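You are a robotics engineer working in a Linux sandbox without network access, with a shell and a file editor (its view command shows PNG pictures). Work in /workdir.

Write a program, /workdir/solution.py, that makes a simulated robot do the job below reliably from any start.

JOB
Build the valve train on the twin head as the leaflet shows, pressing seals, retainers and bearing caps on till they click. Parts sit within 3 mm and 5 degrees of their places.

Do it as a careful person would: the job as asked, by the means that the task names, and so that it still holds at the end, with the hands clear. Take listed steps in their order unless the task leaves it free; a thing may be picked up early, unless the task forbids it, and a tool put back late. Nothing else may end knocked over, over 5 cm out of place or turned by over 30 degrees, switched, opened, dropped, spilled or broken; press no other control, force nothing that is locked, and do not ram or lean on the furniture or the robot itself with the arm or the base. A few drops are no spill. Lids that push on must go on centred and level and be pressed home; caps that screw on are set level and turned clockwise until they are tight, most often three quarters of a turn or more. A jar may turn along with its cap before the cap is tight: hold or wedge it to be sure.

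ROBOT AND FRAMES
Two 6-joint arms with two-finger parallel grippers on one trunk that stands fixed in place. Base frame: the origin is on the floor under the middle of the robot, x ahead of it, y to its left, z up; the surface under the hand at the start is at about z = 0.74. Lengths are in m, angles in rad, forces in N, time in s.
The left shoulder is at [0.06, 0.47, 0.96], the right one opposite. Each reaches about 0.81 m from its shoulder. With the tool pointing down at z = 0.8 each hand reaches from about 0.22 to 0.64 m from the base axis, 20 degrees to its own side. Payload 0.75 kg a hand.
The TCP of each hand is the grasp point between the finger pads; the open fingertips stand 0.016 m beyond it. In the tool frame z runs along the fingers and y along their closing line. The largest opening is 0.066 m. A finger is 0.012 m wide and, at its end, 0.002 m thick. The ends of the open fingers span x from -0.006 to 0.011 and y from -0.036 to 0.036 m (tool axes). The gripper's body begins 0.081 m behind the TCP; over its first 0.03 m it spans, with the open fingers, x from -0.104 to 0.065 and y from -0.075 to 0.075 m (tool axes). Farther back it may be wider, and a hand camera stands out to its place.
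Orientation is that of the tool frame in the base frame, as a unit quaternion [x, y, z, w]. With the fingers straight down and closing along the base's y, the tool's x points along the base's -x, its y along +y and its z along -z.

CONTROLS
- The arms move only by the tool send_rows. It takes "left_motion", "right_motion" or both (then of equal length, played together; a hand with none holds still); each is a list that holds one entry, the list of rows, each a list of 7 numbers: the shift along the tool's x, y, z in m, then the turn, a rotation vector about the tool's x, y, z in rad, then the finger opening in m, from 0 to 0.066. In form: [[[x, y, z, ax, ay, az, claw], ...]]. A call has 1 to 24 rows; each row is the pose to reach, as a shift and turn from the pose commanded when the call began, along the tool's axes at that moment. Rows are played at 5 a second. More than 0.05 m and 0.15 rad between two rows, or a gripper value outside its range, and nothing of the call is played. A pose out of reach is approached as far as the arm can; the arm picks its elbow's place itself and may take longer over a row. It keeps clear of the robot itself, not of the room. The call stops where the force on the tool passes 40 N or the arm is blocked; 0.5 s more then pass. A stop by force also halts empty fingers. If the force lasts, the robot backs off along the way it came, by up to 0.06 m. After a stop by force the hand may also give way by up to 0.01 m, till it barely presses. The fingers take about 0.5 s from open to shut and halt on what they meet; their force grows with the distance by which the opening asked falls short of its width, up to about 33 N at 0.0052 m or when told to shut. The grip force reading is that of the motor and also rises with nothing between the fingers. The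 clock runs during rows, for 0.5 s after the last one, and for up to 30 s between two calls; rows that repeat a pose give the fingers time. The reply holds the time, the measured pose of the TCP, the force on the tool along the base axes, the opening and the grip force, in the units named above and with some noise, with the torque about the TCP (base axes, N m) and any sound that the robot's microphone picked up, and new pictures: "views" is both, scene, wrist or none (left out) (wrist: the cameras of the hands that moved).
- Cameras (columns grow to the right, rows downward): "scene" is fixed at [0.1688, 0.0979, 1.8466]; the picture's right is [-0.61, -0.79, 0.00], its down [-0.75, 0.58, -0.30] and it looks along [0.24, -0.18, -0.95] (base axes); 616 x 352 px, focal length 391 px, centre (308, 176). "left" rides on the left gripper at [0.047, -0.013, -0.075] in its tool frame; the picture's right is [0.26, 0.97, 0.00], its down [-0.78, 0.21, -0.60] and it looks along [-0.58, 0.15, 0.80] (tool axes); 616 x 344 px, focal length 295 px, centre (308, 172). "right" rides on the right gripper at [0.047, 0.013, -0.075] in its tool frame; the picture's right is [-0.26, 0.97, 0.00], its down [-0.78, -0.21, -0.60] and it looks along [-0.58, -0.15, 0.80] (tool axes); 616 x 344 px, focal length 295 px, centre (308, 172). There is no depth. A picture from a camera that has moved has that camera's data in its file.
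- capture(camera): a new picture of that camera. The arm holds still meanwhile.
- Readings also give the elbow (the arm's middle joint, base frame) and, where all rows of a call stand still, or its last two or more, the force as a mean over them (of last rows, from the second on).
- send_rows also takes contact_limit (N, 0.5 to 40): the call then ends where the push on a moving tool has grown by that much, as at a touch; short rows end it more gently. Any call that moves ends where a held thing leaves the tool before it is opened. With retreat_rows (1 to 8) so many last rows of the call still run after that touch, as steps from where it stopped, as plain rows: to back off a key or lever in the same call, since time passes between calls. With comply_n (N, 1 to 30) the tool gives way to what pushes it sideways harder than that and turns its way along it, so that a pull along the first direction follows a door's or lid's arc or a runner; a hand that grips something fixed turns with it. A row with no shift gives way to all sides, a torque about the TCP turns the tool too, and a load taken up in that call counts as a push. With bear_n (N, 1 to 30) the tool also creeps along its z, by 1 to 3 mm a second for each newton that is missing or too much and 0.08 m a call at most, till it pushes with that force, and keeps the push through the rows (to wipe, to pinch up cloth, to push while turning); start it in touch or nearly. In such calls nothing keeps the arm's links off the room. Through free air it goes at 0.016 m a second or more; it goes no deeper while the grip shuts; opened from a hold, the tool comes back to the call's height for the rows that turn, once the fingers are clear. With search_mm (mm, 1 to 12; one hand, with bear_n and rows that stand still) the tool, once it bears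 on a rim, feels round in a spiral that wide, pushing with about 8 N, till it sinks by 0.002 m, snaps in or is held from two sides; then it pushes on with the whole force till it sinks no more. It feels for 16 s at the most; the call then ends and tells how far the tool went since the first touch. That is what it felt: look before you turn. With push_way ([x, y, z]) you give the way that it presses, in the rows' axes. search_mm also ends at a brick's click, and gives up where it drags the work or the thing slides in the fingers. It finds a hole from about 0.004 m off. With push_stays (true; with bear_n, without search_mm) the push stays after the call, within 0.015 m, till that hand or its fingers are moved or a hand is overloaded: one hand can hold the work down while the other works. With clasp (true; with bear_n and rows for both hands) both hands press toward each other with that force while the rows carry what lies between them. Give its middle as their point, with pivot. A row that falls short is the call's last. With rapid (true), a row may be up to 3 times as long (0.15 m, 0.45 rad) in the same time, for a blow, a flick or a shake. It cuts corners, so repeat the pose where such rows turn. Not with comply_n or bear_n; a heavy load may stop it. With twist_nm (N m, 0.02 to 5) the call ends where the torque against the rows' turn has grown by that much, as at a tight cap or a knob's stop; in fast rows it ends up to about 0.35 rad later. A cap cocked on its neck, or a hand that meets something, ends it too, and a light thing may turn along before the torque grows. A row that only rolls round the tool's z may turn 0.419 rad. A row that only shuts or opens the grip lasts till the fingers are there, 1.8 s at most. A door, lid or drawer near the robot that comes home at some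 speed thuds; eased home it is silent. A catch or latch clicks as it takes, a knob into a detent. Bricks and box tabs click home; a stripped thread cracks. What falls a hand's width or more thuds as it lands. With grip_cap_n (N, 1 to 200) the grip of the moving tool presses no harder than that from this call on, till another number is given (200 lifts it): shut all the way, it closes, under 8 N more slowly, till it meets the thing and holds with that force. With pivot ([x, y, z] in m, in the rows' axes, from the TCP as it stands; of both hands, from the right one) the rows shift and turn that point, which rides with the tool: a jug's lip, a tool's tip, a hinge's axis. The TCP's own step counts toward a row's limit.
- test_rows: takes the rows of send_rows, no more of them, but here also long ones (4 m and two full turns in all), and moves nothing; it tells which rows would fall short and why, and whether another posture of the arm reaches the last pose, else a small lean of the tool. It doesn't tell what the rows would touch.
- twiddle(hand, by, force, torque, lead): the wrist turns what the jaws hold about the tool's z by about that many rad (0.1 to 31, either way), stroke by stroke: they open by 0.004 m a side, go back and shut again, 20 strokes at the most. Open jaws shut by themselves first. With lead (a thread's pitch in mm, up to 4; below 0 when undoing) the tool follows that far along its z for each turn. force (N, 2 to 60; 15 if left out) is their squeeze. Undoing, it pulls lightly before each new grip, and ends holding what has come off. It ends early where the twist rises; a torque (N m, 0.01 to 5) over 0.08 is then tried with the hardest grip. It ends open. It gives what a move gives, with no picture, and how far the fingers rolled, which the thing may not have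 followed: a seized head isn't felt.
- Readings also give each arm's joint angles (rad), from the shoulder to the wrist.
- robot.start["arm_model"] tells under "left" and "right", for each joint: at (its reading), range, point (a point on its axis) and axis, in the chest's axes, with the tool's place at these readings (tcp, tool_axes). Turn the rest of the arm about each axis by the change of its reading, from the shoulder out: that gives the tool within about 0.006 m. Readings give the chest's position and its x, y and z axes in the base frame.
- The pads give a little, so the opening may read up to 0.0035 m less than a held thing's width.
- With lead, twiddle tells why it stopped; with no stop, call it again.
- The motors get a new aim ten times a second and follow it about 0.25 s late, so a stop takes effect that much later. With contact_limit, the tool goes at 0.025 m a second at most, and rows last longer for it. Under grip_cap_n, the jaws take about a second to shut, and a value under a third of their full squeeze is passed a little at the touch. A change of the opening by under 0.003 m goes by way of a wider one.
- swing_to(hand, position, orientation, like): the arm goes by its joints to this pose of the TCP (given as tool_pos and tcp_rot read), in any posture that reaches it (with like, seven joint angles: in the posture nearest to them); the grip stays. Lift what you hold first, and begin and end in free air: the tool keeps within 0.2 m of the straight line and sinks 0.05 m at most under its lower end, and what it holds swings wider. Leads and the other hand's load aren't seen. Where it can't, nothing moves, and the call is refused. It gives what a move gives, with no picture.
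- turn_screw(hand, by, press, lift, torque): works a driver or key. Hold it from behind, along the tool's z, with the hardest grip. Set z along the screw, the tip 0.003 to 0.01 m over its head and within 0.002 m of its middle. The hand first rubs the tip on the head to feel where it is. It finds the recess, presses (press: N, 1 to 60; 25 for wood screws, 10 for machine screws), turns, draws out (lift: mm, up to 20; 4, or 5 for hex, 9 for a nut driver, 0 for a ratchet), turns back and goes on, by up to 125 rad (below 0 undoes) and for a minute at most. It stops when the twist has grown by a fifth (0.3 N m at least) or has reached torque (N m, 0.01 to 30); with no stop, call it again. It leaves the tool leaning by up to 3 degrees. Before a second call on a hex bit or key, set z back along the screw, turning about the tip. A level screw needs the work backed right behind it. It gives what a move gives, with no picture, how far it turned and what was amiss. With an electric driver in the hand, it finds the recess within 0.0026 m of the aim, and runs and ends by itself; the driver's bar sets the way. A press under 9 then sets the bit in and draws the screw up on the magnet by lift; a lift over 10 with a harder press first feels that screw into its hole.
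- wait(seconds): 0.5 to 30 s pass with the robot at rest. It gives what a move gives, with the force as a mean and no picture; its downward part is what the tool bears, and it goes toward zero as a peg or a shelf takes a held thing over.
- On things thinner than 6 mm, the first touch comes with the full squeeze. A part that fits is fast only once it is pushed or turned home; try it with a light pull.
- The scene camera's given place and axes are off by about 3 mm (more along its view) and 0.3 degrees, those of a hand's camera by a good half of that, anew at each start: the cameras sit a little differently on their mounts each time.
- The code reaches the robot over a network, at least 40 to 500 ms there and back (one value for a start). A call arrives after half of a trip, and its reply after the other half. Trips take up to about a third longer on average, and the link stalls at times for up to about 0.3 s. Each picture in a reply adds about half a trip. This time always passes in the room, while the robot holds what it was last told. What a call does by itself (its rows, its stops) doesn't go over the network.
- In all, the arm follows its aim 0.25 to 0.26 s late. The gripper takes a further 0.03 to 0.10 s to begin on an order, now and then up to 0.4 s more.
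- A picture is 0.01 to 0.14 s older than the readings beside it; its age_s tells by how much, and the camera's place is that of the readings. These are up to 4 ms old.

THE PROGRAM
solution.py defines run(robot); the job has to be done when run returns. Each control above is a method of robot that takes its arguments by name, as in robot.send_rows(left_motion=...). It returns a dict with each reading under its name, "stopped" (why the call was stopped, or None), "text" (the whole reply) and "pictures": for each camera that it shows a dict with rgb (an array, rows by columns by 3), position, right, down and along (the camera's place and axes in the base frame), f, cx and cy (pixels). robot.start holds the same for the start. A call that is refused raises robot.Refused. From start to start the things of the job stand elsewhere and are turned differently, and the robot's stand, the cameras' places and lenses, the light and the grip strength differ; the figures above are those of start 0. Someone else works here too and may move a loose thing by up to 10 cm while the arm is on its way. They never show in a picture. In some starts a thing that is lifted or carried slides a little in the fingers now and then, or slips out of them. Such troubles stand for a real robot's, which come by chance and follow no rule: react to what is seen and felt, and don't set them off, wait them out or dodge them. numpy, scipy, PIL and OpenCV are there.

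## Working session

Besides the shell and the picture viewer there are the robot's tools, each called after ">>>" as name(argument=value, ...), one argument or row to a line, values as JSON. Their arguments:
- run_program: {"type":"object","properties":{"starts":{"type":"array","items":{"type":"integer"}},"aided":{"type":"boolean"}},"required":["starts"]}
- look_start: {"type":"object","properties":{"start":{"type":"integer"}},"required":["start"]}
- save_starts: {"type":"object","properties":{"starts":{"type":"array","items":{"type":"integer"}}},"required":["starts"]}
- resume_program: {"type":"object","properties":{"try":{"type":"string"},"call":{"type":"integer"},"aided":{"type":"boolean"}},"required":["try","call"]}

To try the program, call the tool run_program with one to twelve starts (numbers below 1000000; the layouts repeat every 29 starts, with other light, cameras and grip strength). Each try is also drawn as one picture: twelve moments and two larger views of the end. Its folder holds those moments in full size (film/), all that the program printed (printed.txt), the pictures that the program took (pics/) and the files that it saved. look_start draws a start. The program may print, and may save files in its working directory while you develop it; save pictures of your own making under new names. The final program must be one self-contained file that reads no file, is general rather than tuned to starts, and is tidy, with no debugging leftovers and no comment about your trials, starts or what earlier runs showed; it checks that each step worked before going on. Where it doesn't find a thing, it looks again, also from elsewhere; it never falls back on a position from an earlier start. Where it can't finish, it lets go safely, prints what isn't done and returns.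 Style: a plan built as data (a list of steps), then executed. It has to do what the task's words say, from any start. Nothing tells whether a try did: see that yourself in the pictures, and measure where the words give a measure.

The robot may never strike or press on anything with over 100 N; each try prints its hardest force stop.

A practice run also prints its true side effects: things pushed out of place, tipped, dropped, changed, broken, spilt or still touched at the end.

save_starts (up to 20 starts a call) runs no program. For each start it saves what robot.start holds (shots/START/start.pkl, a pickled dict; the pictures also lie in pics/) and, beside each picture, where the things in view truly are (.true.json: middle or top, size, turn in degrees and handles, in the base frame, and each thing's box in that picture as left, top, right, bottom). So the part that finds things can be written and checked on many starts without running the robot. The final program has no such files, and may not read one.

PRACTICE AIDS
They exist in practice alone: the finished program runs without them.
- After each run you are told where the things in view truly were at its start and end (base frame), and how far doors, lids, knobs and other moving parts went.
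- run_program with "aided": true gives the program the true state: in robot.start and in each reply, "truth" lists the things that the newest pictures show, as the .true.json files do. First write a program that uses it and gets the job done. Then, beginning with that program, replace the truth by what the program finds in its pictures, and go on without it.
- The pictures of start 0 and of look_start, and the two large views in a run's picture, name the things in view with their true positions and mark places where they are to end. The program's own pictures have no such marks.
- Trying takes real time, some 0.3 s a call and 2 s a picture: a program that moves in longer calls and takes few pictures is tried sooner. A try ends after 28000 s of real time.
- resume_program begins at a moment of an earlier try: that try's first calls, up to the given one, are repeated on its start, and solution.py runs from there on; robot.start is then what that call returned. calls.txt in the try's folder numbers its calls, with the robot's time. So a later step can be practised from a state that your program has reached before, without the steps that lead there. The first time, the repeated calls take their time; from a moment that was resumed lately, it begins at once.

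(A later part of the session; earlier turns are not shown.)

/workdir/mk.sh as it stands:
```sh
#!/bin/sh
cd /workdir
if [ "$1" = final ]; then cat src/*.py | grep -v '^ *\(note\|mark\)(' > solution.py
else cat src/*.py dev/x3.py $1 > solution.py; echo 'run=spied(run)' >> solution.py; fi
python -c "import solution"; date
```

```bash
cd /workdir; ./mk.sh
```

```text
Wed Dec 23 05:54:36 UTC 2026
```

>>> run_program(
  starts=[35,43,33,44,18,19,20,22,24,25,26,27],
  aided=true,
)

```text
start 35: the program ran to its end; ended at 937 s after 572 calls; force stops 0; side effects: none; picture: runs/020_start35/film.png
truly, at the start (base frame, m): blue valve spring middle [0.237, 0.231, 0.752], turned -95.0 degrees; bucket tappet middle [0.422, 0.436, 0.755], turned -14.0 degrees; blue valve spring middle [0.35, 0.21, 0.764], turned -84.0 degrees; bucket tappet middle [0.537, 0.087, 0.752], turned -173.0 degrees; blue valve spring middle [0.622, -0.063, 0.758], turned 75.0 degrees; bucket tappet middle [0.617, 0.098, 0.752], turned 9.0 degrees; blue valve spring middle [0.329, 0.515, 0.758], turned 70.0 degrees; bucket tappet middle [0.583, 0.246, 0.752], turned -30.0 degrees; cam housing middle [0.293, -0.338, 0.764], turned 113.0 degrees; camshaft middle [0.531, -0.087, 0.756], turned 87.0 degrees; stem seal middle [0.243, 0.312, 0.746], turned 5.0 degrees; spring retainer middle [0.561, 0.419, 0.745], turned 34.0 degrees; stem seal middle [0.507, 0.304, 0.752], turned -145.0 degrees; spring retainer middle [0.419, 0.242, 0.751], turned 126.0 degrees; stem seal middle [0.552, 0.133, 0.746], turned -179.0 degrees; spring retainer middle [0.652, 0.472, 0.745], turned -18.0 degrees
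truly, at the end (base frame, m): bucket tappet middle [0.425, 0.021, 0.838], turned -135.0 degrees; bucket tappet middle [0.425, -0.021, 0.838], turned -172.0 degrees; bucket tappet middle [0.425, -0.063, 0.839], turned -24.0 degrees; cam housing middle [0.425, 0.0, 0.846], turned -90.0 degrees; camshaft middle [0.425, -0.005, 0.863], turned -90.0 degrees; bearing cap middle [0.425, 0.098, 0.872], turned -90.0 degrees; bearing cap middle [0.425, -0.098, 0.872], turned -90.0 degrees; camshaft rest middle [0.395, -0.3, 0.755], turned -90.0 degrees; kitting board middle [0.395, 0.3, 0.743], turned -90.0 degrees
Done: press the four stem seals on, green side up, till they click
Done: set the four valve springs over the stems
Done: press the four spring retainers on till they click
Done: set the cam housing on its dowels
Done: put the four tappets in, closed side up
Done: lay the camshaft in, its sprocket at the label's end
Done: press the two bearing caps on till they click

start 43: the program ran to its end; ended at 1063 s after 559 calls; force stops 0; side effects: none; picture: runs/020_start43/film.png
truly, at the start (base frame, m): blue valve spring middle [0.41, 0.344, 0.764], turned 139.0 degrees; bucket tappet middle [0.587, 0.173, 0.752], turned -131.0 degrees; blue valve spring middle [0.233, 0.384, 0.758], turned -18.0 degrees; bucket tappet middle [0.298, 0.534, 0.752], turned 41.0 degrees; blue valve spring middle [0.294, 0.114, 0.758], turned 164.0 degrees; bucket tappet middle [0.323, 0.318, 0.758], turned -175.0 degrees; blue valve spring middle [0.462, 0.305, 0.764], turned 92.0 degrees; bucket tappet middle [0.597, 0.258, 0.752], turned -88.0 degrees; cam housing middle [0.295, -0.309, 0.764], turned -102.0 degrees; camshaft middle [0.575, -0.268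, 0.756], turned -3.0 degrees; spring retainer middle [0.624, 0.356, 0.745], turned -60.0 degrees; stem seal middle [0.473, 0.455, 0.746], turned 122.0 degrees; spring retainer middle [0.243, 0.18, 0.745], turned 156.0 degrees; stem seal middle [0.536, 0.315, 0.752], turned -35.0 degrees; spring retainer middle [0.286, -0.077, 0.745], turned 16.0 degrees; spring retainer middle [0.276, -0.014, 0.745], turned 147.0 degrees
truly, at the end (base frame, m): bucket tappet middle [0.425, -0.063, 0.838], turned -163.0 degrees; bucket tappet middle [0.425, -0.021, 0.838], turned -124.0 degrees; bucket tappet middle [0.425, 0.021, 0.838], turned -122.0 degrees; cam housing middle [0.425, 0.0, 0.846], turned 90.0 degrees; camshaft middle [0.425, -0.005, 0.863], turned -90.0 degrees; bearing cap middle [0.425, 0.098, 0.872], turned 89.0 degrees; bearing cap middle [0.425, -0.098, 0.872], turned -90.0 degrees; kitting board middle [0.41, 0.298, 0.743], turned -91.0 degrees; camshaft rest middle [0.395, -0.3, 0.755], turned -90.0 degrees
Done: press the four stem seals on, green side up, till they click
Done: set the four valve springs over the stems
Done: press the four spring retainers on till they click
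Done: set the cam housing on its dowels
tappet: it has slipped out of the fingers
Done: put the four tappets in, closed side up
camshaft: it has slipped out of the fingers
Done: lay the camshaft in, its sprocket at the label's end
Done: press the two bearing caps on till they click

start 33: the program ran to its end; ended at 1077 s after 553 calls; force stops 0; side effects: none; picture: runs/020_start33/film.png
truly, at the start (base frame, m): blue valve spring middle [0.494, 0.413, 0.758], turned 32.0 degrees; bucket tappet middle [0.343, 0.331, 0.755], turned 93.0 degrees; blue valve spring middle [0.299, 0.282, 0.764], turned -50.0 degrees; bucket tappet middle [0.328, 0.026, 0.752], turned 169.0 degrees; blue valve spring middle [0.546, -0.071, 0.758], turned -9.0 degrees; bucket tappet middle [0.305, -0.079, 0.752], turned 107.0 degrees; blue valve spring middle [0.622, 0.126, 0.758], turned 28.0 degrees; bucket tappet middle [0.513, 0.069, 0.756], turned 58.0 degrees; cam housing middle [0.272, -0.434, 0.764], turned -90.0 degrees; camshaft middle [0.564, -0.291, 0.756], turned 91.0 degrees; stem seal middle [0.466, 0.162, 0.752], turned -166.0 degrees; spring retainer middle [0.427, 0.152, 0.751], turned 62.0 degrees; stem seal middle [0.516, 0.27, 0.752], turned -103.0 degrees; spring retainer middle [0.26, 0.175, 0.751], turned 30.0 degrees; stem seal middle [0.516, 0.174, 0.752], turned -96.0 degrees; spring retainer middle [0.254, -0.154, 0.745], turned -178.0 degrees
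truly, at the end (base frame, m): bucket tappet middle [0.425, -0.037, 0.838], turned -86.0 degrees; bucket tappet middle [0.425, -0.163, 0.838], turned -159.0 degrees; bucket tappet middle [0.425, -0.121, 0.838], turned 93.0 degrees; bucket tappet middle [0.425, -0.079, 0.838], turned 58.0 degrees; cam housing middle [0.425, -0.1, 0.846], turned 90.0 degrees; camshaft middle [0.425, -0.105, 0.863], turned -90.0 degrees; bearing cap middle [0.425, -0.002, 0.872], turned 90.0 degrees; bearing cap middle [0.425, -0.198, 0.872], turned -90.0 degrees; camshaft rest middle [0.395, -0.4, 0.755], turned -90.0 degrees; kitting board middle [0.384, 0.196, 0.743], turned -90.0 degrees
Done: press the four stem seals on, green side up, till they click
Done: set the four valve springs over the stems
Done: press the four spring retainers on till they click
Done: set the cam housing on its dowels
Done: put the four tappets in, closed side up
Done: lay the camshaft in, its sprocket at the label's end
Done: press the two bearing caps on till they click

start 44: the program ran to its end; ended at 1174 s after 584 calls; force stops 0; side effects: none; picture: runs/020_start44/film.png
truly, at the start (base frame, m): blue valve spring middle [0.365, 0.116, 0.758], turned -102.0 degrees; bucket tappet middle [0.585, 0.43, 0.755], turned -44.0 degrees; blue valve spring middle [0.593, 0.118, 0.758], turned 152.0 degrees; bucket tappet middle [0.285, 0.141, 0.752], turned 131.0 degrees; blue valve spring middle [0.316, 0.384, 0.764], turned 91.0 degrees; bucket tappet middle [0.496, 0.492, 0.752], turned -86.0 degrees; blue valve spring middle [0.588, -0.091, 0.758], turned -144.0 degrees; bucket tappet middle [0.357, -0.039, 0.752], turned -105.0 degrees; cam housing middle [0.358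, -0.351, 0.764], turned -96.0 degrees; camshaft middle [0.516, -0.291, 0.756], turned -94.0 degrees; stem seal middle [0.567, 0.29, 0.752], turned 49.0 degrees; spring retainer middle [0.53, 0.219, 0.751], turned 20.0 degrees; spring retainer middle [0.32, 0.296, 0.751], turned -108.0 degrees; stem seal middle [0.527, 0.259, 0.752], turned 175.0 degrees; spring retainer middle [0.505, 0.167, 0.748], turned -107.0 degrees; stem seal middle [0.371, 0.035, 0.746], turned -107.0 degrees
truly, at the end (base frame, m): bucket tappet middle [0.475, 0.021, 0.838], turned -96.0 degrees; bucket tappet middle [0.475, -0.021, 0.838], turned 99.0 degrees; bucket tappet middle [0.475, 0.063, 0.838], turned -139.0 degrees; bucket tappet middle [0.474, -0.063, 0.838], turned -90.0 degrees; cam housing middle [0.475, 0.0, 0.846], turned -90.0 degrees; camshaft middle [0.417, -0.013, 0.815], turned -62.0 degrees; bearing cap middle [0.583, -0.239, 0.749], turned -36.0 degrees; bearing cap middle [0.318, -0.12, 0.749], turned 82.0 degrees; kitting board middle [0.445, 0.3, 0.743], turned -90.0 degrees; camshaft rest middle [0.445, -0.3, 0.755], turned -90.0 degrees
stem seal: it has gone from under the fingers
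Done: press the four stem seals on, green side up, till they click
Done: set the four valve springs over the stems
Done: press the four spring retainers on till they click
Done: set the cam housing on its dowels
Done: put the four tappets in, closed side up
camshaft: it is not home in its seat
camshaft: it has slipped out of the fingers
Giving up: 1 of 1 seats for a camshaft are still empty
Not done: lay the camshaft in, its sprocket at the label's end
Not done: press the two bearing caps on till they click

start 18: the program ran to its end; ended at 960 s after 542 calls; force stops 0; side effects: none; picture: runs/020_start18/film.png
truly, at the start (base frame, m): blue valve spring middle [0.474, 0.497, 0.752], turned -178.0 degrees; bucket tappet middle [0.432, 0.545, 0.752], turned 164.0 degrees; blue valve spring middle [0.318, 0.095, 0.758], turned -85.0 degrees; bucket tappet middle [0.229, 0.274, 0.752], turned 160.0 degrees; blue valve spring middle [0.601, 0.131, 0.758], turned -46.0 degrees; bucket tappet middle [0.7, 0.301, 0.752], turned 173.0 degrees; blue valve spring middle [0.334, 0.018, 0.758], turned -83.0 degrees; bucket tappet middle [0.529, 0.286, 0.758], turned -2.0 degrees; cam housing middle [0.298, -0.266, 0.764], turned -74.0 degrees; camshaft middle [0.541, -0.187, 0.756], turned -77.0 degrees; spring retainer middle [0.299, 0.247, 0.751], turned 90.0 degrees; spring retainer middle [0.303, 0.546, 0.745], turned 134.0 degrees; spring retainer middle [0.282, 0.426, 0.751], turned 57.0 degrees; spring retainer middle [0.608, 0.302, 0.745], turned 141.0 degrees; bearing cap middle [0.629, -0.319, 0.749], turned 91.0 degrees; bearing cap middle [0.55, -0.02, 0.749], turned 155.0 degrees
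truly, at the end (base frame, m): bucket tappet middle [0.425, 0.071, 0.838], turned 104.0 degrees; bucket tappet middle [0.425, 0.029, 0.838], turned -80.0 degrees; bucket tappet middle [0.425, -0.013, 0.838], turned 128.0 degrees; cam housing middle [0.425, 0.05, 0.846], turned -90.0 degrees; camshaft middle [0.425, 0.046, 0.863], turned -90.0 degrees; bearing cap middle [0.425, -0.048, 0.872], turned 90.0 degrees; bearing cap middle [0.425, 0.148, 0.872], turned 90.0 degrees; kitting board middle [0.395, 0.35, 0.743], turned -90.0 degrees; camshaft rest middle [0.395, -0.25, 0.755], turned -90.0 degrees
Done: press the four stem seals on, green side up, till they click
Done: set the four valve springs over the stems
spring retainer: it has gone from under the fingers
Done: press the four spring retainers on till they click
Done: set the cam housing on its dowels
Done: put the four tappets in, closed side up
Done: lay the camshaft in, its sprocket at the label's end
Done: press the two bearing caps on till they click

start 19: the program ran to its end; ended at 826 s after 499 calls; force stops 0; side effects: none; picture: runs/020_start19/film.png
truly, at the start (base frame, m): blue valve spring middle [0.385, 0.391, 0.758], turned -137.0 degrees; bucket tappet middle [0.231, 0.251, 0.752], turned 90.0 degrees; blue valve spring middle [0.284, 0.008, 0.758], turned 25.0 degrees; bucket tappet middle [0.505, 0.092, 0.758], turned -26.0 degrees; blue valve spring middle [0.324, 0.374, 0.758], turned 83.0 degrees; bucket tappet middle [0.554, -0.115, 0.752], turned -142.0 degrees; blue valve spring middle [0.263, 0.412, 0.758], turned -95.0 degrees; bucket tappet middle [0.335, 0.035, 0.752], turned -161.0 degrees; cam housing middle [0.333, -0.444, 0.764],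 turned 87.0 degrees; camshaft middle [0.436, -0.447, 0.77], turned -79.0 degrees; spring retainer middle [0.344, -0.021, 0.745], turned -144.0 degrees; spring retainer middle [0.576, 0.32, 0.745], turned 24.0 degrees; spring retainer middle [0.412, 0.265, 0.751], turned 78.0 degrees; stem seal middle [0.326, -0.097, 0.746], turned 114.0 degrees; spring retainer middle [0.247, -0.139, 0.745], turned -81.0 degrees; bearing cap middle [0.559, -0.322, 0.749], turned 148.0 degrees
truly, at the end (base frame, m): bucket tappet middle [0.425, -0.037, 0.838], turned 149.0 degrees; bucket tappet middle [0.425, -0.079, 0.838], turned -57.0 degrees; bucket tappet middle [0.425, -0.121, 0.838], turned -127.0 degrees; bucket tappet middle [0.425, -0.163, 0.838], turned -115.0 degrees; cam housing middle [0.425, -0.1, 0.846], turned -90.0 degrees; camshaft middle [0.425, -0.106, 0.863], turned -90.0 degrees; bearing cap middle [0.425, -0.198, 0.872], turned -90.0 degrees; bearing cap middle [0.425, -0.002, 0.872], turned -89.0 degrees; camshaft rest middle [0.431, -0.442, 0.755], turned -79.0 degrees; kitting board middle [0.395, 0.2, 0.743], turned -90.0 degrees
Done: press the four stem seals on, green side up, till they click
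Done: set the four valve springs over the stems
Done: press the four spring retainers on till they click
Done: set the cam housing on its dowels
Done: put the four tappets in, closed side up
Done: lay the camshaft in, its sprocket at the label's end
Done: press the two bearing caps on till they click

start 20: the program ran to its end; ended at 1124 s after 634 calls; force stops 0; side effects: none; picture: runs/020_start20/film.png
truly, at the start (base frame, m): blue valve spring middle [0.365, 0.412, 0.764], turned -127.0 degrees; bucket tappet middle [0.54, 0.251, 0.758], turned -52.0 degrees; blue valve spring middle [0.26, 0.472, 0.758], turned 152.0 degrees; bucket tappet middle [0.523, 0.125, 0.752], turned -19.0 degrees; blue valve spring middle [0.601, 0.196, 0.758], turned -88.0 degrees; bucket tappet middle [0.563, 0.019, 0.752], turned 111.0 degrees; blue valve spring middle [0.321, -0.094, 0.758], turned 13.0 degrees; bucket tappet middle [0.399, 0.534, 0.752], turned 18.0 degrees; cam housing middle [0.259, -0.331, 0.764], turned -81.0 degrees; camshaft middle [0.407, -0.272, 0.77], turned -65.0 degrees; spring retainer middle [0.254, 0.037, 0.745], turned -139.0 degrees; stem seal middle [0.472, 0.494, 0.746], turned -176.0 degrees; spring retainer middle [0.322, -0.03, 0.745], turned 117.0 degrees; stem seal middle [0.581, 0.367, 0.746], turned 117.0 degrees; spring retainer middle [0.299, 0.171, 0.749], turned -44.0 degrees; spring retainer middle [0.316, 0.386, 0.751], turned -155.0 degrees
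truly, at the end (base frame, m): bucket tappet middle [0.425, -0.021, 0.838], turned 56.0 degrees; bucket tappet middle [0.425, -0.063, 0.838], turned 96.0 degrees; bucket tappet middle [0.425, 0.021, 0.838], turned -42.0 degrees; cam housing middle [0.425, 0.0, 0.846], turned -90.0 degrees; camshaft middle [0.425, -0.006, 0.863], turned -90.0 degrees; bearing cap middle [0.425, 0.098, 0.872], turned 90.0 degrees; bearing cap middle [0.425, -0.098, 0.872], turned 91.0 degrees; kitting board middle [0.41, 0.295, 0.743], turned -93.0 degrees; camshaft rest middle [0.402, -0.269, 0.755], turned -65.0 degrees
Done: press the four stem seals on, green side up, till they click
valve spring: it does not go into its seat
Done: set the four valve springs over the stems
Done: press the four spring retainers on till they click
Done: set the cam housing on its dowels
tappet: it is not where it was seen
tappet: it has slipped out of the fingers
Done: put the four tappets in, closed side up
Done: lay the camshaft in, its sprocket at the label's end
Done: press the two bearing caps on till they click

start 22: the program ran to its end; ended at 1106 s after 558 calls; force stops 0; side effects: none; picture: runs/020_start22/film.png
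truly, at the start (base frame, m): blue valve spring middle [0.495, 0.206, 0.764], turned -145.0 degrees; bucket tappet middle [0.477, 0.075, 0.756], turned -98.0 degrees; blue valve spring middle [0.305, 0.305, 0.764], turned -31.0 degrees; bucket tappet middle [0.248, 0.406, 0.752], turned 119.0 degrees; blue valve spring middle [0.351, 0.127, 0.764], turned 56.0 degrees; bucket tappet middle [0.594, 0.123, 0.752], turned -118.0 degrees; blue valve spring middle [0.311, -0.04, 0.758], turned 90.0 degrees; bucket tappet middle [0.242, 0.131, 0.756], turned -158.0 degrees; cam housing middle [0.293, -0.411, 0.764], turned -101.0 degrees; camshaft middle [0.344, -0.255, 0.756], turned -180.0 degrees; stem seal middle [0.533, 0.363, 0.746], turned 103.0 degrees; spring retainer middle [0.254, 0.005, 0.745], turned -166.0 degrees; stem seal middle [0.366, 0.231, 0.752], turned 175.0 degrees; spring retainer middle [0.332, 0.022, 0.745], turned 20.0 degrees; stem seal middle [0.289, -0.142, 0.746], turned -91.0 degrees; spring retainer middle [0.563, -0.12, 0.745], turned 79.0 degrees
truly, at the end (base frame, m): bucket tappet middle [0.425, -0.037, 0.839], turned -101.0 degrees; bucket tappet middle [0.426, -0.121, 0.839], turned 44.0 degrees; bucket tappet middle [0.425, -0.079, 0.838], turned -148.0 degrees; cam housing middle [0.425, -0.1, 0.846], turned 90.0 degrees; camshaft middle [0.425, -0.105, 0.863], turned -90.0 degrees; bearing cap middle [0.425, -0.198, 0.872], turned 90.0 degrees; camshaft rest middle [0.395, -0.4, 0.755], turned -90.0 degrees; kitting board middle [0.383, 0.209, 0.743], turned -90.0 degrees
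tappet: it is not where it was seen
Done: press the four stem seals on, green side up, till they click
Done: set the four valve springs over the stems
Done: press the four spring retainers on till they click
Done: set the cam housing on its dowels
Done: put the four tappets in, closed side up
Done: lay the camshaft in, its sprocket at the label's end
Done: press the two bearing caps on till they click

start 24: the program ran to its end; ended at 983 s after 563 calls; force stops 0; side effects: none; picture: runs/020_start24/film.png
truly, at the start (base frame, m): blue valve spring middle [0.236, 0.127, 0.758], turned 141.0 degrees; bucket tappet middle [0.434, 0.346, 0.758], turned -132.0 degrees; blue valve spring middle [0.284, 0.053, 0.758], turned 121.0 degrees; bucket tappet middle [0.624, 0.386, 0.752], turned 151.0 degrees; blue valve spring middle [0.592, 0.091, 0.758], turned 142.0 degrees; bucket tappet middle [0.568, -0.017, 0.752], turned -58.0 degrees; blue valve spring middle [0.439, 0.405, 0.764], turned -61.0 degrees; bucket tappet middle [0.535, 0.061, 0.752], turned 77.0 degrees; cam housing middle [0.281, -0.376, 0.764], turned 66.0 degrees; camshaft middle [0.575, -0.313, 0.756], turned 88.0 degrees; stem seal middle [0.444, 0.513, 0.746], turned -85.0 degrees; spring retainer middle [0.483, 0.203, 0.751], turned 163.0 degrees; stem seal middle [0.294, 0.458, 0.746], turned -109.0 degrees; spring retainer middle [0.326, 0.216, 0.751], turned -94.0 degrees; stem seal middle [0.435, 0.295, 0.752], turned -179.0 degrees; spring retainer middle [0.234, -0.075, 0.745], turned 146.0 degrees
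truly, at the end (base frame, m): bucket tappet middle [0.425, 0.021, 0.838], turned -163.0 degrees; bucket tappet middle [0.425, -0.063, 0.838], turned -14.0 degrees; bucket tappet middle [0.425, -0.021, 0.838], turned 77.0 degrees; cam housing middle [0.425, 0.0, 0.846], turned -90.0 degrees; camshaft middle [0.425, -0.006, 0.863], turned -90.0 degrees; bearing cap middle [0.425, 0.098, 0.872], turned 90.0 degrees; bearing cap middle [0.425, -0.098, 0.872], turned -90.0 degrees; camshaft rest middle [0.395, -0.3, 0.755], turned -90.0 degrees; kitting board middle [0.395, 0.3, 0.743], turned -90.0 degrees
Done: press the four stem seals on, green side up, till they click
valve spring: it has gone from under the fingers
Done: set the four valve springs over the stems
spring retainer: it is not where it was seen
spring retainer: it is not where it was seen
Done: press the four spring retainers on till they click
Done: set the cam housing on its dowels
Done: put the four tappets in, closed side up
camshaft: it is not home in its seat
Done: lay the camshaft in, its sprocket at the label's end
Done: press the two bearing caps on till they click

start 25: the program ran to its end; ended at 1098 s after 601 calls; force stops 0; side effects: none; picture: runs/020_start25/film.png
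truly, at the start (base frame, m): blue valve spring middle [0.48, 0.158, 0.764], turned 31.0 degrees; bucket tappet middle [0.476, 0.108, 0.758], turned 156.0 degrees; blue valve spring middle [0.683, 0.124, 0.758], turned -33.0 degrees; bucket tappet middle [0.358, -0.119, 0.752], turned 29.0 degrees; blue valve spring middle [0.57, -0.143, 0.758], turned 0.0 degrees; bucket tappet middle [0.602, -0.019, 0.752], turned 92.0 degrees; blue valve spring middle [0.278, 0.091, 0.758], turned -139.0 degrees; bucket tappet middle [0.639, 0.058, 0.752], turned -106.0 degrees; cam housing middle [0.358, -0.388, 0.764], turned 80.0 degrees; camshaft middle [0.558, -0.319, 0.756], turned 87.0 degrees; stem seal middle [0.429, 0.443, 0.746], turned 166.0 degrees; spring retainer middle [0.382, -0.036, 0.745], turned 149.0 degrees; stem seal middle [0.336, -0.034, 0.746], turned -143.0 degrees; spring retainer middle [0.368, 0.236, 0.751], turned -84.0 degrees; stem seal middle [0.44, 0.162, 0.752], turned 110.0 degrees; spring retainer middle [0.293, -0.067, 0.745], turned 48.0 degrees
truly, at the end (base frame, m): bucket tappet middle [0.475, -0.037, 0.838], turned 159.0 degrees; bucket tappet middle [0.475, -0.163, 0.838], turned 46.0 degrees; bucket tappet middle [0.475, -0.121, 0.838], turned -13.0 degrees; bucket tappet middle [0.475, -0.079, 0.838], turned -135.0 degrees; cam housing middle [0.475, -0.1, 0.846], turned 90.0 degrees; camshaft middle [0.475, -0.105, 0.863], turned -90.0 degrees; bearing cap middle [0.475, -0.198, 0.872], turned -90.0 degrees; bearing cap middle [0.475, -0.002, 0.872], turned 90.0 degrees; camshaft rest middle [0.445, -0.4, 0.755], turned -90.0 degrees; kitting board middle [0.447, 0.2, 0.743], turned -90.0 degrees
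Done: press the four stem seals on, green side up, till they click
valve spring: it has shifted too far in the fingers
Done: set the four valve springs over the stems
Done: press the four spring retainers on till they click
Done: set the cam housing on its dowels
Done: put the four tappets in, closed side up
Done: lay the camshaft in, its sprocket at the label's end
Done: press the two bearing caps on till they click

start 26: the program ran to its end; ended at 927 s after 529 calls; force stops 0; side effects: none; picture: runs/020_start26/film.png
truly, at the start (base frame, m): blue valve spring middle [0.244, 0.14, 0.758], turned -32.0 degrees; bucket tappet middle [0.479, 0.246, 0.758], turned 93.0 degrees; blue valve spring middle [0.313, 0.151, 0.764], turned -163.0 degrees; bucket tappet middle [0.538, 0.231, 0.756], turned -120.0 degrees; blue valve spring middle [0.583, -0.116, 0.758], turned 170.0 degrees; bucket tappet middle [0.377, 0.174, 0.758], turned -91.0 degrees; blue valve spring middle [0.316, -0.095, 0.758], turned -49.0 degrees; bucket tappet middle [0.57, -0.013, 0.752], turned -97.0 degrees; cam housing middle [0.292, -0.38, 0.764], turned 70.0 degrees; camshaft middle [0.445, -0.422, 0.77], turned -80.0 degrees; spring retainer middle [0.613, 0.161, 0.745], turned 96.0 degrees; stem seal middle [0.541, 0.327, 0.746], turned 90.0 degrees; spring retainer middle [0.371, 0.307, 0.751], turned -91.0 degrees; stem seal middle [0.562, 0.062, 0.746], turned -72.0 degrees; spring retainer middle [0.472, 0.387, 0.745], turned 172.0 degrees; stem seal middle [0.404, 0.113, 0.752], turned 89.0 degrees
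truly, at the end (base frame, m): bucket tappet middle [0.425, -0.121, 0.838], turned -164.0 degrees; bucket tappet middle [0.425, -0.079, 0.838], turned 164.0 degrees; bucket tappet middle [0.425, -0.163, 0.838], turned -54.0 degrees; cam housing middle [0.425, -0.1, 0.846], turned -90.0 degrees; camshaft middle [0.425, -0.106, 0.863], turned -90.0 degrees; bearing cap middle [0.425, -0.002, 0.872], turned 91.0 degrees; bearing cap middle [0.425, -0.198, 0.872], turned -90.0 degrees; camshaft rest middle [0.441, -0.418, 0.755], turned -80.0 degrees; kitting board middle [0.395, 0.2, 0.743], turned -90.0 degrees
Done: press the four stem seals on, green side up, till they click
Done: set the four valve springs over the stems
Done: press the four spring retainers on till they click
Done: set the cam housing on its dowels
tappet: it is not home in its seat
Done: put the four tappets in, closed side up
Done: lay the camshaft in, its sprocket at the label's end
Done: press the two bearing caps on till they click

start 27: the program ran to its end; ended at 950 s after 583 calls; force stops 0; side effects: none; picture: runs/020_start27/film.png
truly, at the start (base frame, m): blue valve spring middle [0.314, 0.082, 0.758], turned 176.0 degrees; bucket tappet middle [0.607, 0.029, 0.752], turned 113.0 degrees; blue valve spring middle [0.47, 0.352, 0.764], turned -69.0 degrees; bucket tappet middle [0.566, 0.322, 0.758], turned -160.0 degrees; blue valve spring middle [0.698, 0.284, 0.758], turned 46.0 degrees; bucket tappet middle [0.314, 0.014, 0.752], turned 142.0 degrees; blue valve spring middle [0.403, 0.447, 0.758], turned 132.0 degrees; bucket tappet middle [0.588, -0.054, 0.752], turned 151.0 degrees; cam housing middle [0.332, -0.158, 0.764], turned -81.0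 degrees; camshaft middle [0.48, -0.36, 0.77], turned -99.0 degrees; stem seal middle [0.621, 0.082, 0.746], turned 80.0 degrees; spring retainer middle [0.663, 0.39, 0.745], turned -174.0 degrees; stem seal middle [0.336, 0.387, 0.747], turned 177.0 degrees; spring retainer middle [0.367, 0.031, 0.745], turned -13.0 degrees; stem seal middle [0.451, 0.129, 0.752], turned -178.0 degrees; spring retainer middle [0.361, 0.155, 0.751], turned 55.0 degrees
truly, at the end (base frame, m): bucket tappet middle [0.475, -0.029, 0.838], turned -172.0 degrees; bucket tappet middle [0.475, -0.113, 0.838], turned 138.0 degrees; bucket tappet middle [0.475, -0.071, 0.838], turned 166.0 degrees; cam housing middle [0.475, -0.05, 0.846], turned -90.0 degrees; camshaft middle [0.475, -0.056, 0.863], turned -90.0 degrees; bearing cap middle [0.475, 0.048, 0.872], turned -90.0 degrees; bearing cap middle [0.475, -0.148, 0.872], turned -90.0 degrees; camshaft rest middle [0.476, -0.356, 0.755], turned -99.0 degrees; kitting board middle [0.445, 0.25, 0.743], turned -90.0 degrees
Done: press the four stem seals on, green side up, till they click
valve spring: it has shifted too far in the fingers
valve spring: it has shifted too far in the fingers
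Done: set the four valve springs over the stems
Done: press the four spring retainers on till they click
Done: set the cam housing on its dowels
Done: put the four tappets in, closed side up
Done: lay the camshaft in, its sprocket at the label's end
Done: press the two bearing caps on till they click
```

```bash
cd /workdir && ls && wc -l src/* && cat mk.sh && ls runs | tail -15
```

```text
dev
mk.sh
mkx.sh
old
pics
runs
shots
solution.py
src
start0
v
   108 src/a_base.py
   369 src/b_edges.py
    49 src/b_hand.py
   267 src/c_things.py
   235 src/d_arm.py
   303 src/e_space.py
    82 src/f_head.py
   101 src/g_world.py
   327 src/h_find.py
   200 src/i_place.py
   382 src/j_carry.py
    60 src/k_plan.py
  2483 total
#!/bin/sh
cd /workdir
if [ "$1" = final ]; then cat src/*.py | grep -v '^ *\(note\|mark\)(' > solution.py
else cat src/*.py dev/x3.py $1 > solution.py; echo 'run=spied(run)' >> solution.py; fi
python -c "import solution"; date
018_start43
018_start44
019_start35
020_start18
020_start19
020_start20
020_start22
020_start24
020_start25
020_start26
020_start27
020_start33
020_start35
020_start43
020_start44
```

```bash
cd /workdir && cat src/h_find.py
```

```text
# ---------------------------------------------------------------- finding loose things

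WHOLE_TABLE = ((0.16, -0.68), (0.80, 0.68))
BACK_OF_TABLE = ((0.50, -0.60), (1.0, 0.45))
OWN_COLOURS = (rubber, coil, black)


class Overview:
    """Views laid together as seen from above: a thing's colour, and the run of edges, at the height of its rim."""

    def __init__(self, looks, views, world, area, highest):
        self.looks, self.cell = looks, max(looks.size.max() / 95, 1.4 * MM)
        x, y = np.meshgrid(*(np.arange(low, high, self.cell) for low, high in zip(*area)), indexing="ij")
        floor = world.floor(x, y)
        self.free = (floor <= highest) & (top_at(x, y, world.keep_out) == TABLE)
        self.points = np.dstack([x, y, np.where(self.free, floor, TABLE) + looks.rim + (looks is CAMSHAFT) * 23 * MM])
        sums = np.zeros(x.shape + (4,), np.float32)
        for view in views:
            coarse = self.points[2::5, 2::5]
            seen = view.shows(coarse, 0) & (np.linalg.norm(coarse - view.pose.p, axis=2) < 0.5)
            seen[seen] = ~hidden(coarse[seen], view.pose.p, [(HEAD, world.head)], -2 * MM)
            if seen.sum() > 3:
                window = tuple(slice(5 * index.min(), 5 * index.max() + 5) for index in np.nonzero(seen))
                mask = np.pad(seen, (0, 1)).repeat(5, 0).repeat(5, 1)[:len(x), :x.shape[1]]
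                sums[window] += self.evidence(view, self.points[window], mask[window])
        sums /= sums[..., 3:] + 0.01
        self.colour, self.edges = sums[..., 0], cv2.GaussianBlur(sums[..., 1:3], (0, 0), 1.0)

    def evidence(self, view, points, mask):
        """Weighted layers: colour, the two parts of the edges' doubled angle, and the weight itself."""
        pixels, distance = view.project(points), np.linalg.norm(points - view.pose.p, axis=2)
        scale = view.f / np.median(distance[mask])
        image = view.sample(pixels, self.looks.edges, scale).reshape(mask.shape + (-1,))
        gy, gx = (cv2.Scharr(image, cv2.CV_32F, dx, 1 - dx).reshape(image.shape) / 32 for dx in (1, 0))
        strength = (gx * gx + gy * gy).mean(2) + 9
        layers = [view.sample(pixels, self.looks.colour, scale), (gx * gx - gy * gy).mean(2) / strength,
                  (2 * gx * gy).mean(2) / strength, np.ones(mask.shape)]
        return np.dstack(layers) * (mask * view.open_at(pixels) * (0.3 / distance) ** 4)[..., None]

    def outline_match(self, heading):
        """How well the edges follow the thing's rim if it stands at each cell."""
        points, tangents = self.looks.shape.outline(9 * EZ)
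        keep = (abs(points[:, 2] - self.looks.rim) < 1.5 * MM + (self.looks is CAMSHAFT) * 6 * MM) & (abs(tangents[:, 2]) < 0.7)
        cells = np.rint(points[keep] @ about_z(heading).T / self.cell).astype(int)[:, :2]
        doubled = 2 * (np.arctan2(tangents[keep, 1], tangents[keep, 0]) + heading)
        half, match = abs(cells).max(), 0
        for layer, part in enumerate((np.cos(doubled), np.sin(doubled))):
            kernel = np.zeros((2 * half + 1,) * 2, np.float32)
            np.add.at(kernel, tuple((cells + half).T), -part / len(cells))
            match = match + cv2.filter2D(self.edges[..., layer], -1, kernel, borderType=cv2.BORDER_CONSTANT)
        return match

    def colour_match(self, heading):
        """How well the colour has the thing's pattern if it stands at each cell."""
        reach = self.looks.size[:2] / 2 + abs(self.looks.middle[:2]) + 6 * MM
        steps = np.arange(-int(norm(reach) / self.cell), int(norm(reach) / self.cell) + 1) * self.cell
        points = np.dstack(np.meshgrid(steps, steps, -0.03, indexing="ij")) @ about_z(heading)
        near = (abs(points[..., :2]) < reach).all(2)
        own, other = (shape.front(points[near], 9 * EZ) for shape in self.looks.skin)
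        kernel = np.zeros(near.shape, np.float32)
        kernel[near] = np.where(own > other, 1 / (own > other).sum(), -1 / (own <= other).sum())
        return cv2.filter2D(self.colour, -1, kernel, borderType=cv2.BORDER_CONSTANT)

    def peaks(self, response, least, count):
        response, found = response * self.free, []
        while len(found) < count and response.max() > least:
            i, j = np.unravel_index(response.argmax(), response.shape)
            found.append((i, j))
            cv2.circle(response, (int(j), int(i)), int(min(0.7 * self.looks.size[1], 0.03) / self.cell), -1, -1)
        return found

    def seeds(self, count):
        """The likeliest places of the thing, each with its heading."""
        looks = self.looks
        if looks.round:
            blur = looks.size[0] / 4 / self.cell
            colour = cv2.GaussianBlur(self.colour, (0, 0), blur)
            rims = [] if looks is SPRING else self.peaks(self.outline_match(0) * (0.15 + ramp(colour, 0, 0.4)), 0.1, count)
            spots = self.peaks(colour - cv2.GaussianBlur(self.colour, (0, 0), 2.5 * blur), 0.07, count)
            return [(self.points[a], 0) for a in rims + [a for a in spots if all(math.dist(a, b) > 1.3 * blur for b in rims)]]
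        best, headings = np.zeros(self.colour.shape), np.zeros(self.colour.shape)
        for heading in np.arange(0, 2 * math.pi / len(looks.spins), 3.5 * self.cell / looks.size.max()):
            match = self.outline_match(heading) + self.colour_match(heading)
            headings[match > best] = heading
            best = np.maximum(best, match)
        return [(self.points[cell], headings[cell]) for cell in self.peaks(best, 0.25, count)]


def likeness(looks, view, pose):
    """How well the view has the thing's colour where the pose puts it, and the shift that would suit better."""
    middle = pose(looks.middle)
    scale, outline = view.scale(middle), view.project(pose(looks.corners))
    low, high = np.clip([outline.min(0) - 2 * MM * scale, outline.max(0) + 2 * MM * scale], 0, view.rgb.shape[1::-1])
    pixels = np.dstack(np.meshgrid(*np.linspace(low, high, 60 if looks.large else 26).T))
    seen = view.sample(pixels, looks.colour, scale)
    shown = view.open_at(pixels)
    pixels, seen = pixels[shown], seen[shown]
    behind = pose.inv(view.pose.p + view.ray(pixels) * (view.f / scale + norm(looks.size)))
    eye = pose.inv(view.pose.p)
    own, other = (shape.front(behind, eye) for shape in looks.skin)
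    expected = own > other
    if expected.sum() < 4 or seen.sum() < 1:
        return 0.0, np.zeros(3)
    stray = seen[~expected & (looks.shape.front(behind, eye, 12 * MM) >= 0)].sum() if looks.colour in OWN_COLOURS else 0
    shift = np.diff(view.at_height([pixels[expected].mean(0), seen @ pixels / seen.sum()], middle[2]), axis=0)[0]
    return seen[expected].sum() / (expected.sum() + stray), shift


def fit_thing(looks, view, guess, prior, reaches, blockers=(), pivot=None):
    """Fits a thing's edges, turning it about its middle or another point of its own."""
    pivot = Pose(looks.middle if pivot is None else pivot)
    fit = fit_edges(view, [(looks.shape, pivot.inv)], guess @ pivot, prior, reaches, blockers, looks.edges)
    fit.pose = fit.pose @ pivot.inv
    return fit


def reaches_for(view, pose, distance):
    """Ever narrower searches (px) for edges that may be so far off."""
    first = np.clip(distance * view.scale(pose.p), 2, 14)
    return np.rint(np.geomspace(first, 2, 2 + int(first > 5) + int(first > 9))).astype(int)


def best_fit(fits):
    """The fit that explains most; the first one unless another is clearly better."""
    return max(fits, key=lambda fit: fit.share + 0.04 * (fit is fits[0]))


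def fit_closely(kind, view, guesses, prior, distance, blockers=(), pivot=None):
    """The best fit to a close view that starts from one of the guesses, turning about the part's middle or a pivot."""
    def best(looks, starts):
        return best_fit([fit_thing(looks, view, start, prior, reaches_for(view, start, distance), blockers,
                                   None if pivot is None else start.inv(pivot)) for start in starts])

    fit = best(kind, guesses)
    if kind.alike:
        fit = best(kind.detail, [fit.pose @ other for other in kind.alike])
    fit.pose = Part(kind, fit.pose).like(guesses[0])
    return fit


def fit_head(view, world, guess, seat, distance, blockers):
    """Where the head stands in a close view of a seat, by its edges and those of what sits firmly on it."""
    loose = (SPRING.shape, CAMSHAFT.shape)
    shapes = [(shape, seat.inv @ pose) for shape, pose in world.assembly() if shape not in loose]
    blockers = blockers + [(shape, guess @ pose) for shape, pose in world.assembly() if shape in loose]
    starts = [guess @ seat @ Pose(shift) for shift in around(distance, EX, EY)]
    fit = best_fit([fit_edges(view, shapes, start, spread(1.5, 0.4), reaches_for(view, start, distance), blockers)
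                    for start in starts])
    note("head", fit.share, fit.count, fit.pose.step_from(starts[0]) / U6)
    mark(view, shapes, fit.pose, blockers)
    return fit.pose @ seat.inv if fit.share > 0.3 else guess


def around(distance, *axes):
    """No shift and, if a single fit can't be trusted to reach so far, shifts each way along the axes."""
    return [np.zeros(3)] + [side * distance * axis for axis in axes for side in (1, -1) if distance > 3 * MM]


def shows_seated(view, world, kind, seat):
    """Whether a close view shows a part of this kind right down in the seat."""
    head = fit_head(view, world, world.head, seat, 4 * MM, [(kind.shape, world.head @ seat)])
    guesses = [(head @ seat).shifted(height * MM * EZ) for height in (0, 6, 12)]
    blockers = [(shape, head @ pose) for shape, pose in world.assembly()]
    fit = fit_closely(kind, view, guesses, spread(1, 2, 1, 2), 3 * MM, blockers)
    ends = np.outer((-0.45, 0.45), kind.size * (EX if kind.large else EZ)) + kind.middle
    off = fit.pose(ends) - guesses[0](ends)
    note("confirm", fit.share, fit.count, likeness(kind, view, fit.pose)[0], off / MM)
    mark(view, kind, fit.pose, blockers)
    return fit.share > 0.33 and fit.count > 25 and abs(off).max() < 4 * MM


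def merit(view, looks, pose, blockers):
    """How much of a thing a view shows, and how finely."""
    points = pose(looks.core(0.8))
    shown = view.shows(points, 3)
    shown[shown] = ~hidden(points[shown], view.pose.p, blockers, -3 * MM)
    return shown.mean() ** 3 / norm(pose.p - view.pose.p) if shown.mean() > 0.45 else 0


def postures(looks, world, spot, heading):
    """Ways in which a thing may rest near a spot: its pose, how far (degrees) it may be tilted further, how usual it is."""
    x, y = spot[:2]
    floor = float(world.floor(x, y))
    if looks is CAMSHAFT:
        return [(Pose((x, y, TABLE + z * MM), about_z(heading + flip) @ about_y(lean * DEG)), 1, 1)
                for z, lean in ((30, 0), (16, -3)) for flip in (0, math.pi)]
    ways = [(resting(looks, x, y, heading, 0, floor), 0.7, 1)]
    if looks.large:
        return ways
    floors = world.floor(x + 0.65 * looks.size[0] * np.cos(HEADINGS), y + 0.65 * looks.size[0] * np.sin(HEADINGS))
    if np.ptp(floors) > 3 * MM and looks.round:
        downhill = np.angle(np.exp(1j * HEADINGS[floors < floors.mean()]).sum())
        leans = (18, 36, 65, -65) if looks is SPRING else (18, 36)
        ways += [(resting(looks, x, y, downhill, lean * DEG, floors.min()), 6, 0.95) for lean in leans]
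    usual = 1 if looks in (SEAL, SPRING) else 0.9 if looks in world.dropped else 0.6
    headings = HEADINGS[:8] if looks is SPRING else HEADINGS[::2] if looks.round else (heading, heading + math.pi)
    ways += [(resting(looks, x, y, way, math.pi / 2, floor), 3, usual) for way in headings if usual > 0.6]
    return ways + [(resting(looks, x, y, heading, math.pi, floor), 0.7, usual)] * (looks is not SPRING)


def suits_mat(view, pose):
    """How well a camshaft goes with what shows at and beyond its ends, and beside it: the mat, or the rest under it."""
    def shares(paint, frame, along, across):
        """Of the points of a patch that are in sight, the share that has the paint and the share that has not."""
        pixels = view.project(frame([(x * MM, side * y * MM, 0) for x in along for y in across for side in (1, -1)]))
        seen = view.sample(pixels, paint, 0)[view.open_at(pixels)]
        return np.array([seen.sum(), (1 - seen).sum()]) / (len(seen) + 1)

    sideways = unit(np.cross(view.pose.p - pose.p, pose.r[:, 0]))
    facing = Pose(pose.p, np.c_[pose.r[:, 0], sideways, np.cross(pose.r[:, 0], sideways)])
    # Each patch: its paint, where it lies (mm), and how much it speaks against the pose to have and to lack the paint.
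    patches = [(bare_mat, range(-104, -70, 4), (3,), (0.6, 0)), (bare_mat, range(80, 118, 4), (3,), (0.6, 0)),
               (bare_mat, range(-150, -126, 4), (3,), (0, 0.25)), (bare_mat, range(148, 170, 4), (3,), (0, 0.25)),
               (dark, (117, 118), (13, 15, 17), (0, 0.4)), (dark, (-117, -118), (13, 15, 17), (0.3, 0))]
    doubts = [shares(paint, facing, along, across) @ weights for paint, along, across, weights in patches]
    bare, covered = shares(bare_mat, level(*pose.p[:2], TABLE + 6 * MM, pose.yaw), range(-80, 81, 8), (17,))
    doubts.append(0.37 * ((bare > 0.43 * covered) != (pose.p[2] < TABLE + 23 * MM)))
    return np.prod(1 - np.array(doubts))


def suits_face(view, pose):
    """How well a standing tappet's upper end looks as it should: evenly bright if closed, darker within the rim if open."""
    upright, circle = pose.r[2, 2] > 0, np.c_[np.cos(HEADINGS), np.sin(HEADINGS), 0 * HEADINGS]
    rings = [pose((circle * radius + (24 if upright else 0.6) * EZ) * MM) for radius in (11.3, 14)]
    inner, rim = view.sample(view.project(rings), plain, 0)[..., 0]
    closed = ramp(np.median(inner / (rim + 1)), 0.62, 0.85)
    if abs(pose.r[2, 2]) < 0.7:
        return 1
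    return 0.55 + 0.45 * closed if upright else 1.35 - closed * (0.35 + 0.45 * ramp(view.scale(pose.p), 1200, 1700))


def credit(looks, view, fit):
    """How surely a fit shows the thing. Bare metal mirrors the mat and looks like much else: its whole outline must show."""
    colour = likeness(looks, view, fit.pose)[0] / (0.7 if looks.colour is metal else 1)
    edges = fit.evenness if looks in (RETAINER, TAPPET, CAP) else fit.share
    if looks is CAMSHAFT:
        edges *= 1.7 * suits_mat(view, fit.pose)
    elif looks is TAPPET:
        edges *= suits_face(view, fit.pose)
    elif looks is SEAL or (looks is RETAINER and fit.pose.r[2, 2] < -0.7):
        edges *= 1.25 if looks is SEAL else 1.15
    return edges * min(colour, 1) ** 0.5 * min(fit.count / 12, 1)


def try_posture(looks, views, pose, play, blockers):
    """Fits a posture to each view by itself, the best view last. Returns how well it fits, and the pose."""
    score = total = 0
    for view, weight in views[::-1]:
        fitted = pose
        for _ in range(2 * (looks.round and looks.colour in OWN_COLOURS)):
            fitted = fitted.shifted(np.clip(likeness(looks, view, fitted)[1], -5 * MM, 5 * MM))
        prior = spread(4, play, 3 if looks.large else 12, 0.8 + play / 5)
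        fit = fit_thing(looks, view, fitted, prior, reaches_for(view, pose, max(looks.size) ** 0.5 / 45), blockers)
        score += weight * credit(looks, view, fit)
        total += weight
    return score / total, fit.pose


def likeliest(parts):
    return max(parts, key=lambda part: part.score)


def identify(looks, views, world, ways, without=None):
    """The thing in the likeliest of some postures at one spot, with a score from 0 to 1."""
    first = ways[0][0]
    spot = first(looks.middle)
    blockers = [body for body in world.bodies(without) if body[0].distance(body[1].inv(spot[None]))[0] < 0.08]
    views = sorted(((view, merit(view, looks, first, blockers)) for view in views), key=lambda pair: -pair[1])
    views = [pair for pair in views[:2] if pair[1] > 0.4 * views[0][1]]
    if not views:
        return Part(looks, first, 0)
    tried = []
    for pose, play, usual in ways:
        score, pose = try_posture(looks, views, pose, play, blockers)
        tried.append(Part(looks, pose, score * usual))
        if tried[0].score > 0.8:
            break
    best = likeliest(tried)
    if looks.round and 0.2 < best.score < 0.8:
        score, pose = try_posture(looks, views, best.pose, 12, blockers)
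        best = likeliest([best, Part(looks, pose, score * 0.8 * ways[tried.index(best)][2])])
    if looks is SPRING and best.lean > math.pi / 2:
        best.pose = best.pose @ END_FOR_END
    return best


def collides(part, bodies):
    """Whether a part would stand in one of the bodies."""
    core = part.pose(part.kind.core(0.45))
    return any((shape.distance(pose.inv(core)) < -1.5 * MM).mean() > 0.15 for shape, pose in bodies)


def find_table(views, world):
    """The table's two corners: how far the mat's colour reaches from the head, within the arms' range."""
    x, y = np.meshgrid(np.arange(0.1, 0.7, 5 * MM), np.arange(-0.6, 0.6, 5 * MM), indexing="ij")
    points = np.dstack([x, y, np.full(x.shape, TABLE)])
    shown = np.array([view.shows(points) for view in views]) & (top_at(x, y, world.obstacles()) == TABLE)
    bare = shown * [view.sample(view.project(points), bare_mat, 0) for view in views]
    limits = []
    for places, middle, others in ((x[:, 0], world.head.p[0], (0, 2)), (y[0], world.head.p[1], (0, 1))):
        beyond = np.r_[places[[0, -1]], places[bare.sum(others) <= 0.2 * shown.sum(others)]]
        limits.append((beyond[beyond < middle].max(), beyond[beyond > middle].min()))
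    return np.transpose(limits)


def find_leaflet(views, world):
    """The room that the leaflet takes up, if it shows."""
    seeds = Overview(LEAFLET, views, world, BACK_OF_TABLE, TABLE + 8 * MM).seeds(1)
    return [(LEAFLET.shape, level(x, y, TABLE, wrap(2 * heading) / 2)) for (x, y, _), heading in seeds]


def find(looks, views, world, count, area=WHOLE_TABLE, without=None):
    """Up to so many things of one kind that the views show and the world doesn't know, the likeliest first."""
    fallen = looks in world.dropped
    seeds = Overview(looks, views, world, area, TABLE + (0.2 if fallen else 8 * MM)).seeds(2 * count + 4)
    spots = [postures(looks, world, *seed) for seed in seeds]
    for seat in world.free_seats(looks) if fallen else ():
        if (area[0] < (world.head @ seat).p[:2]).all() and ((world.head @ seat).p[:2] < area[1]).all():
            spots.append([((world.head @ seat).shifted(height * MM * EZ), 3, 0.9) for height in (0, 6, 12, 18)])
    found, bodies = [], world.obstacles(without)
    for part in sorted((identify(looks, views, world, ways, without) for ways in spots), key=world.belief, reverse=True):
        others = [(looks.shape, other.pose) for other in found]
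        if part.score > 0.15 and not collides(part, others + bodies * (world.seat_under(part) is None)):
            found.append(part)
    return found[:count]
```

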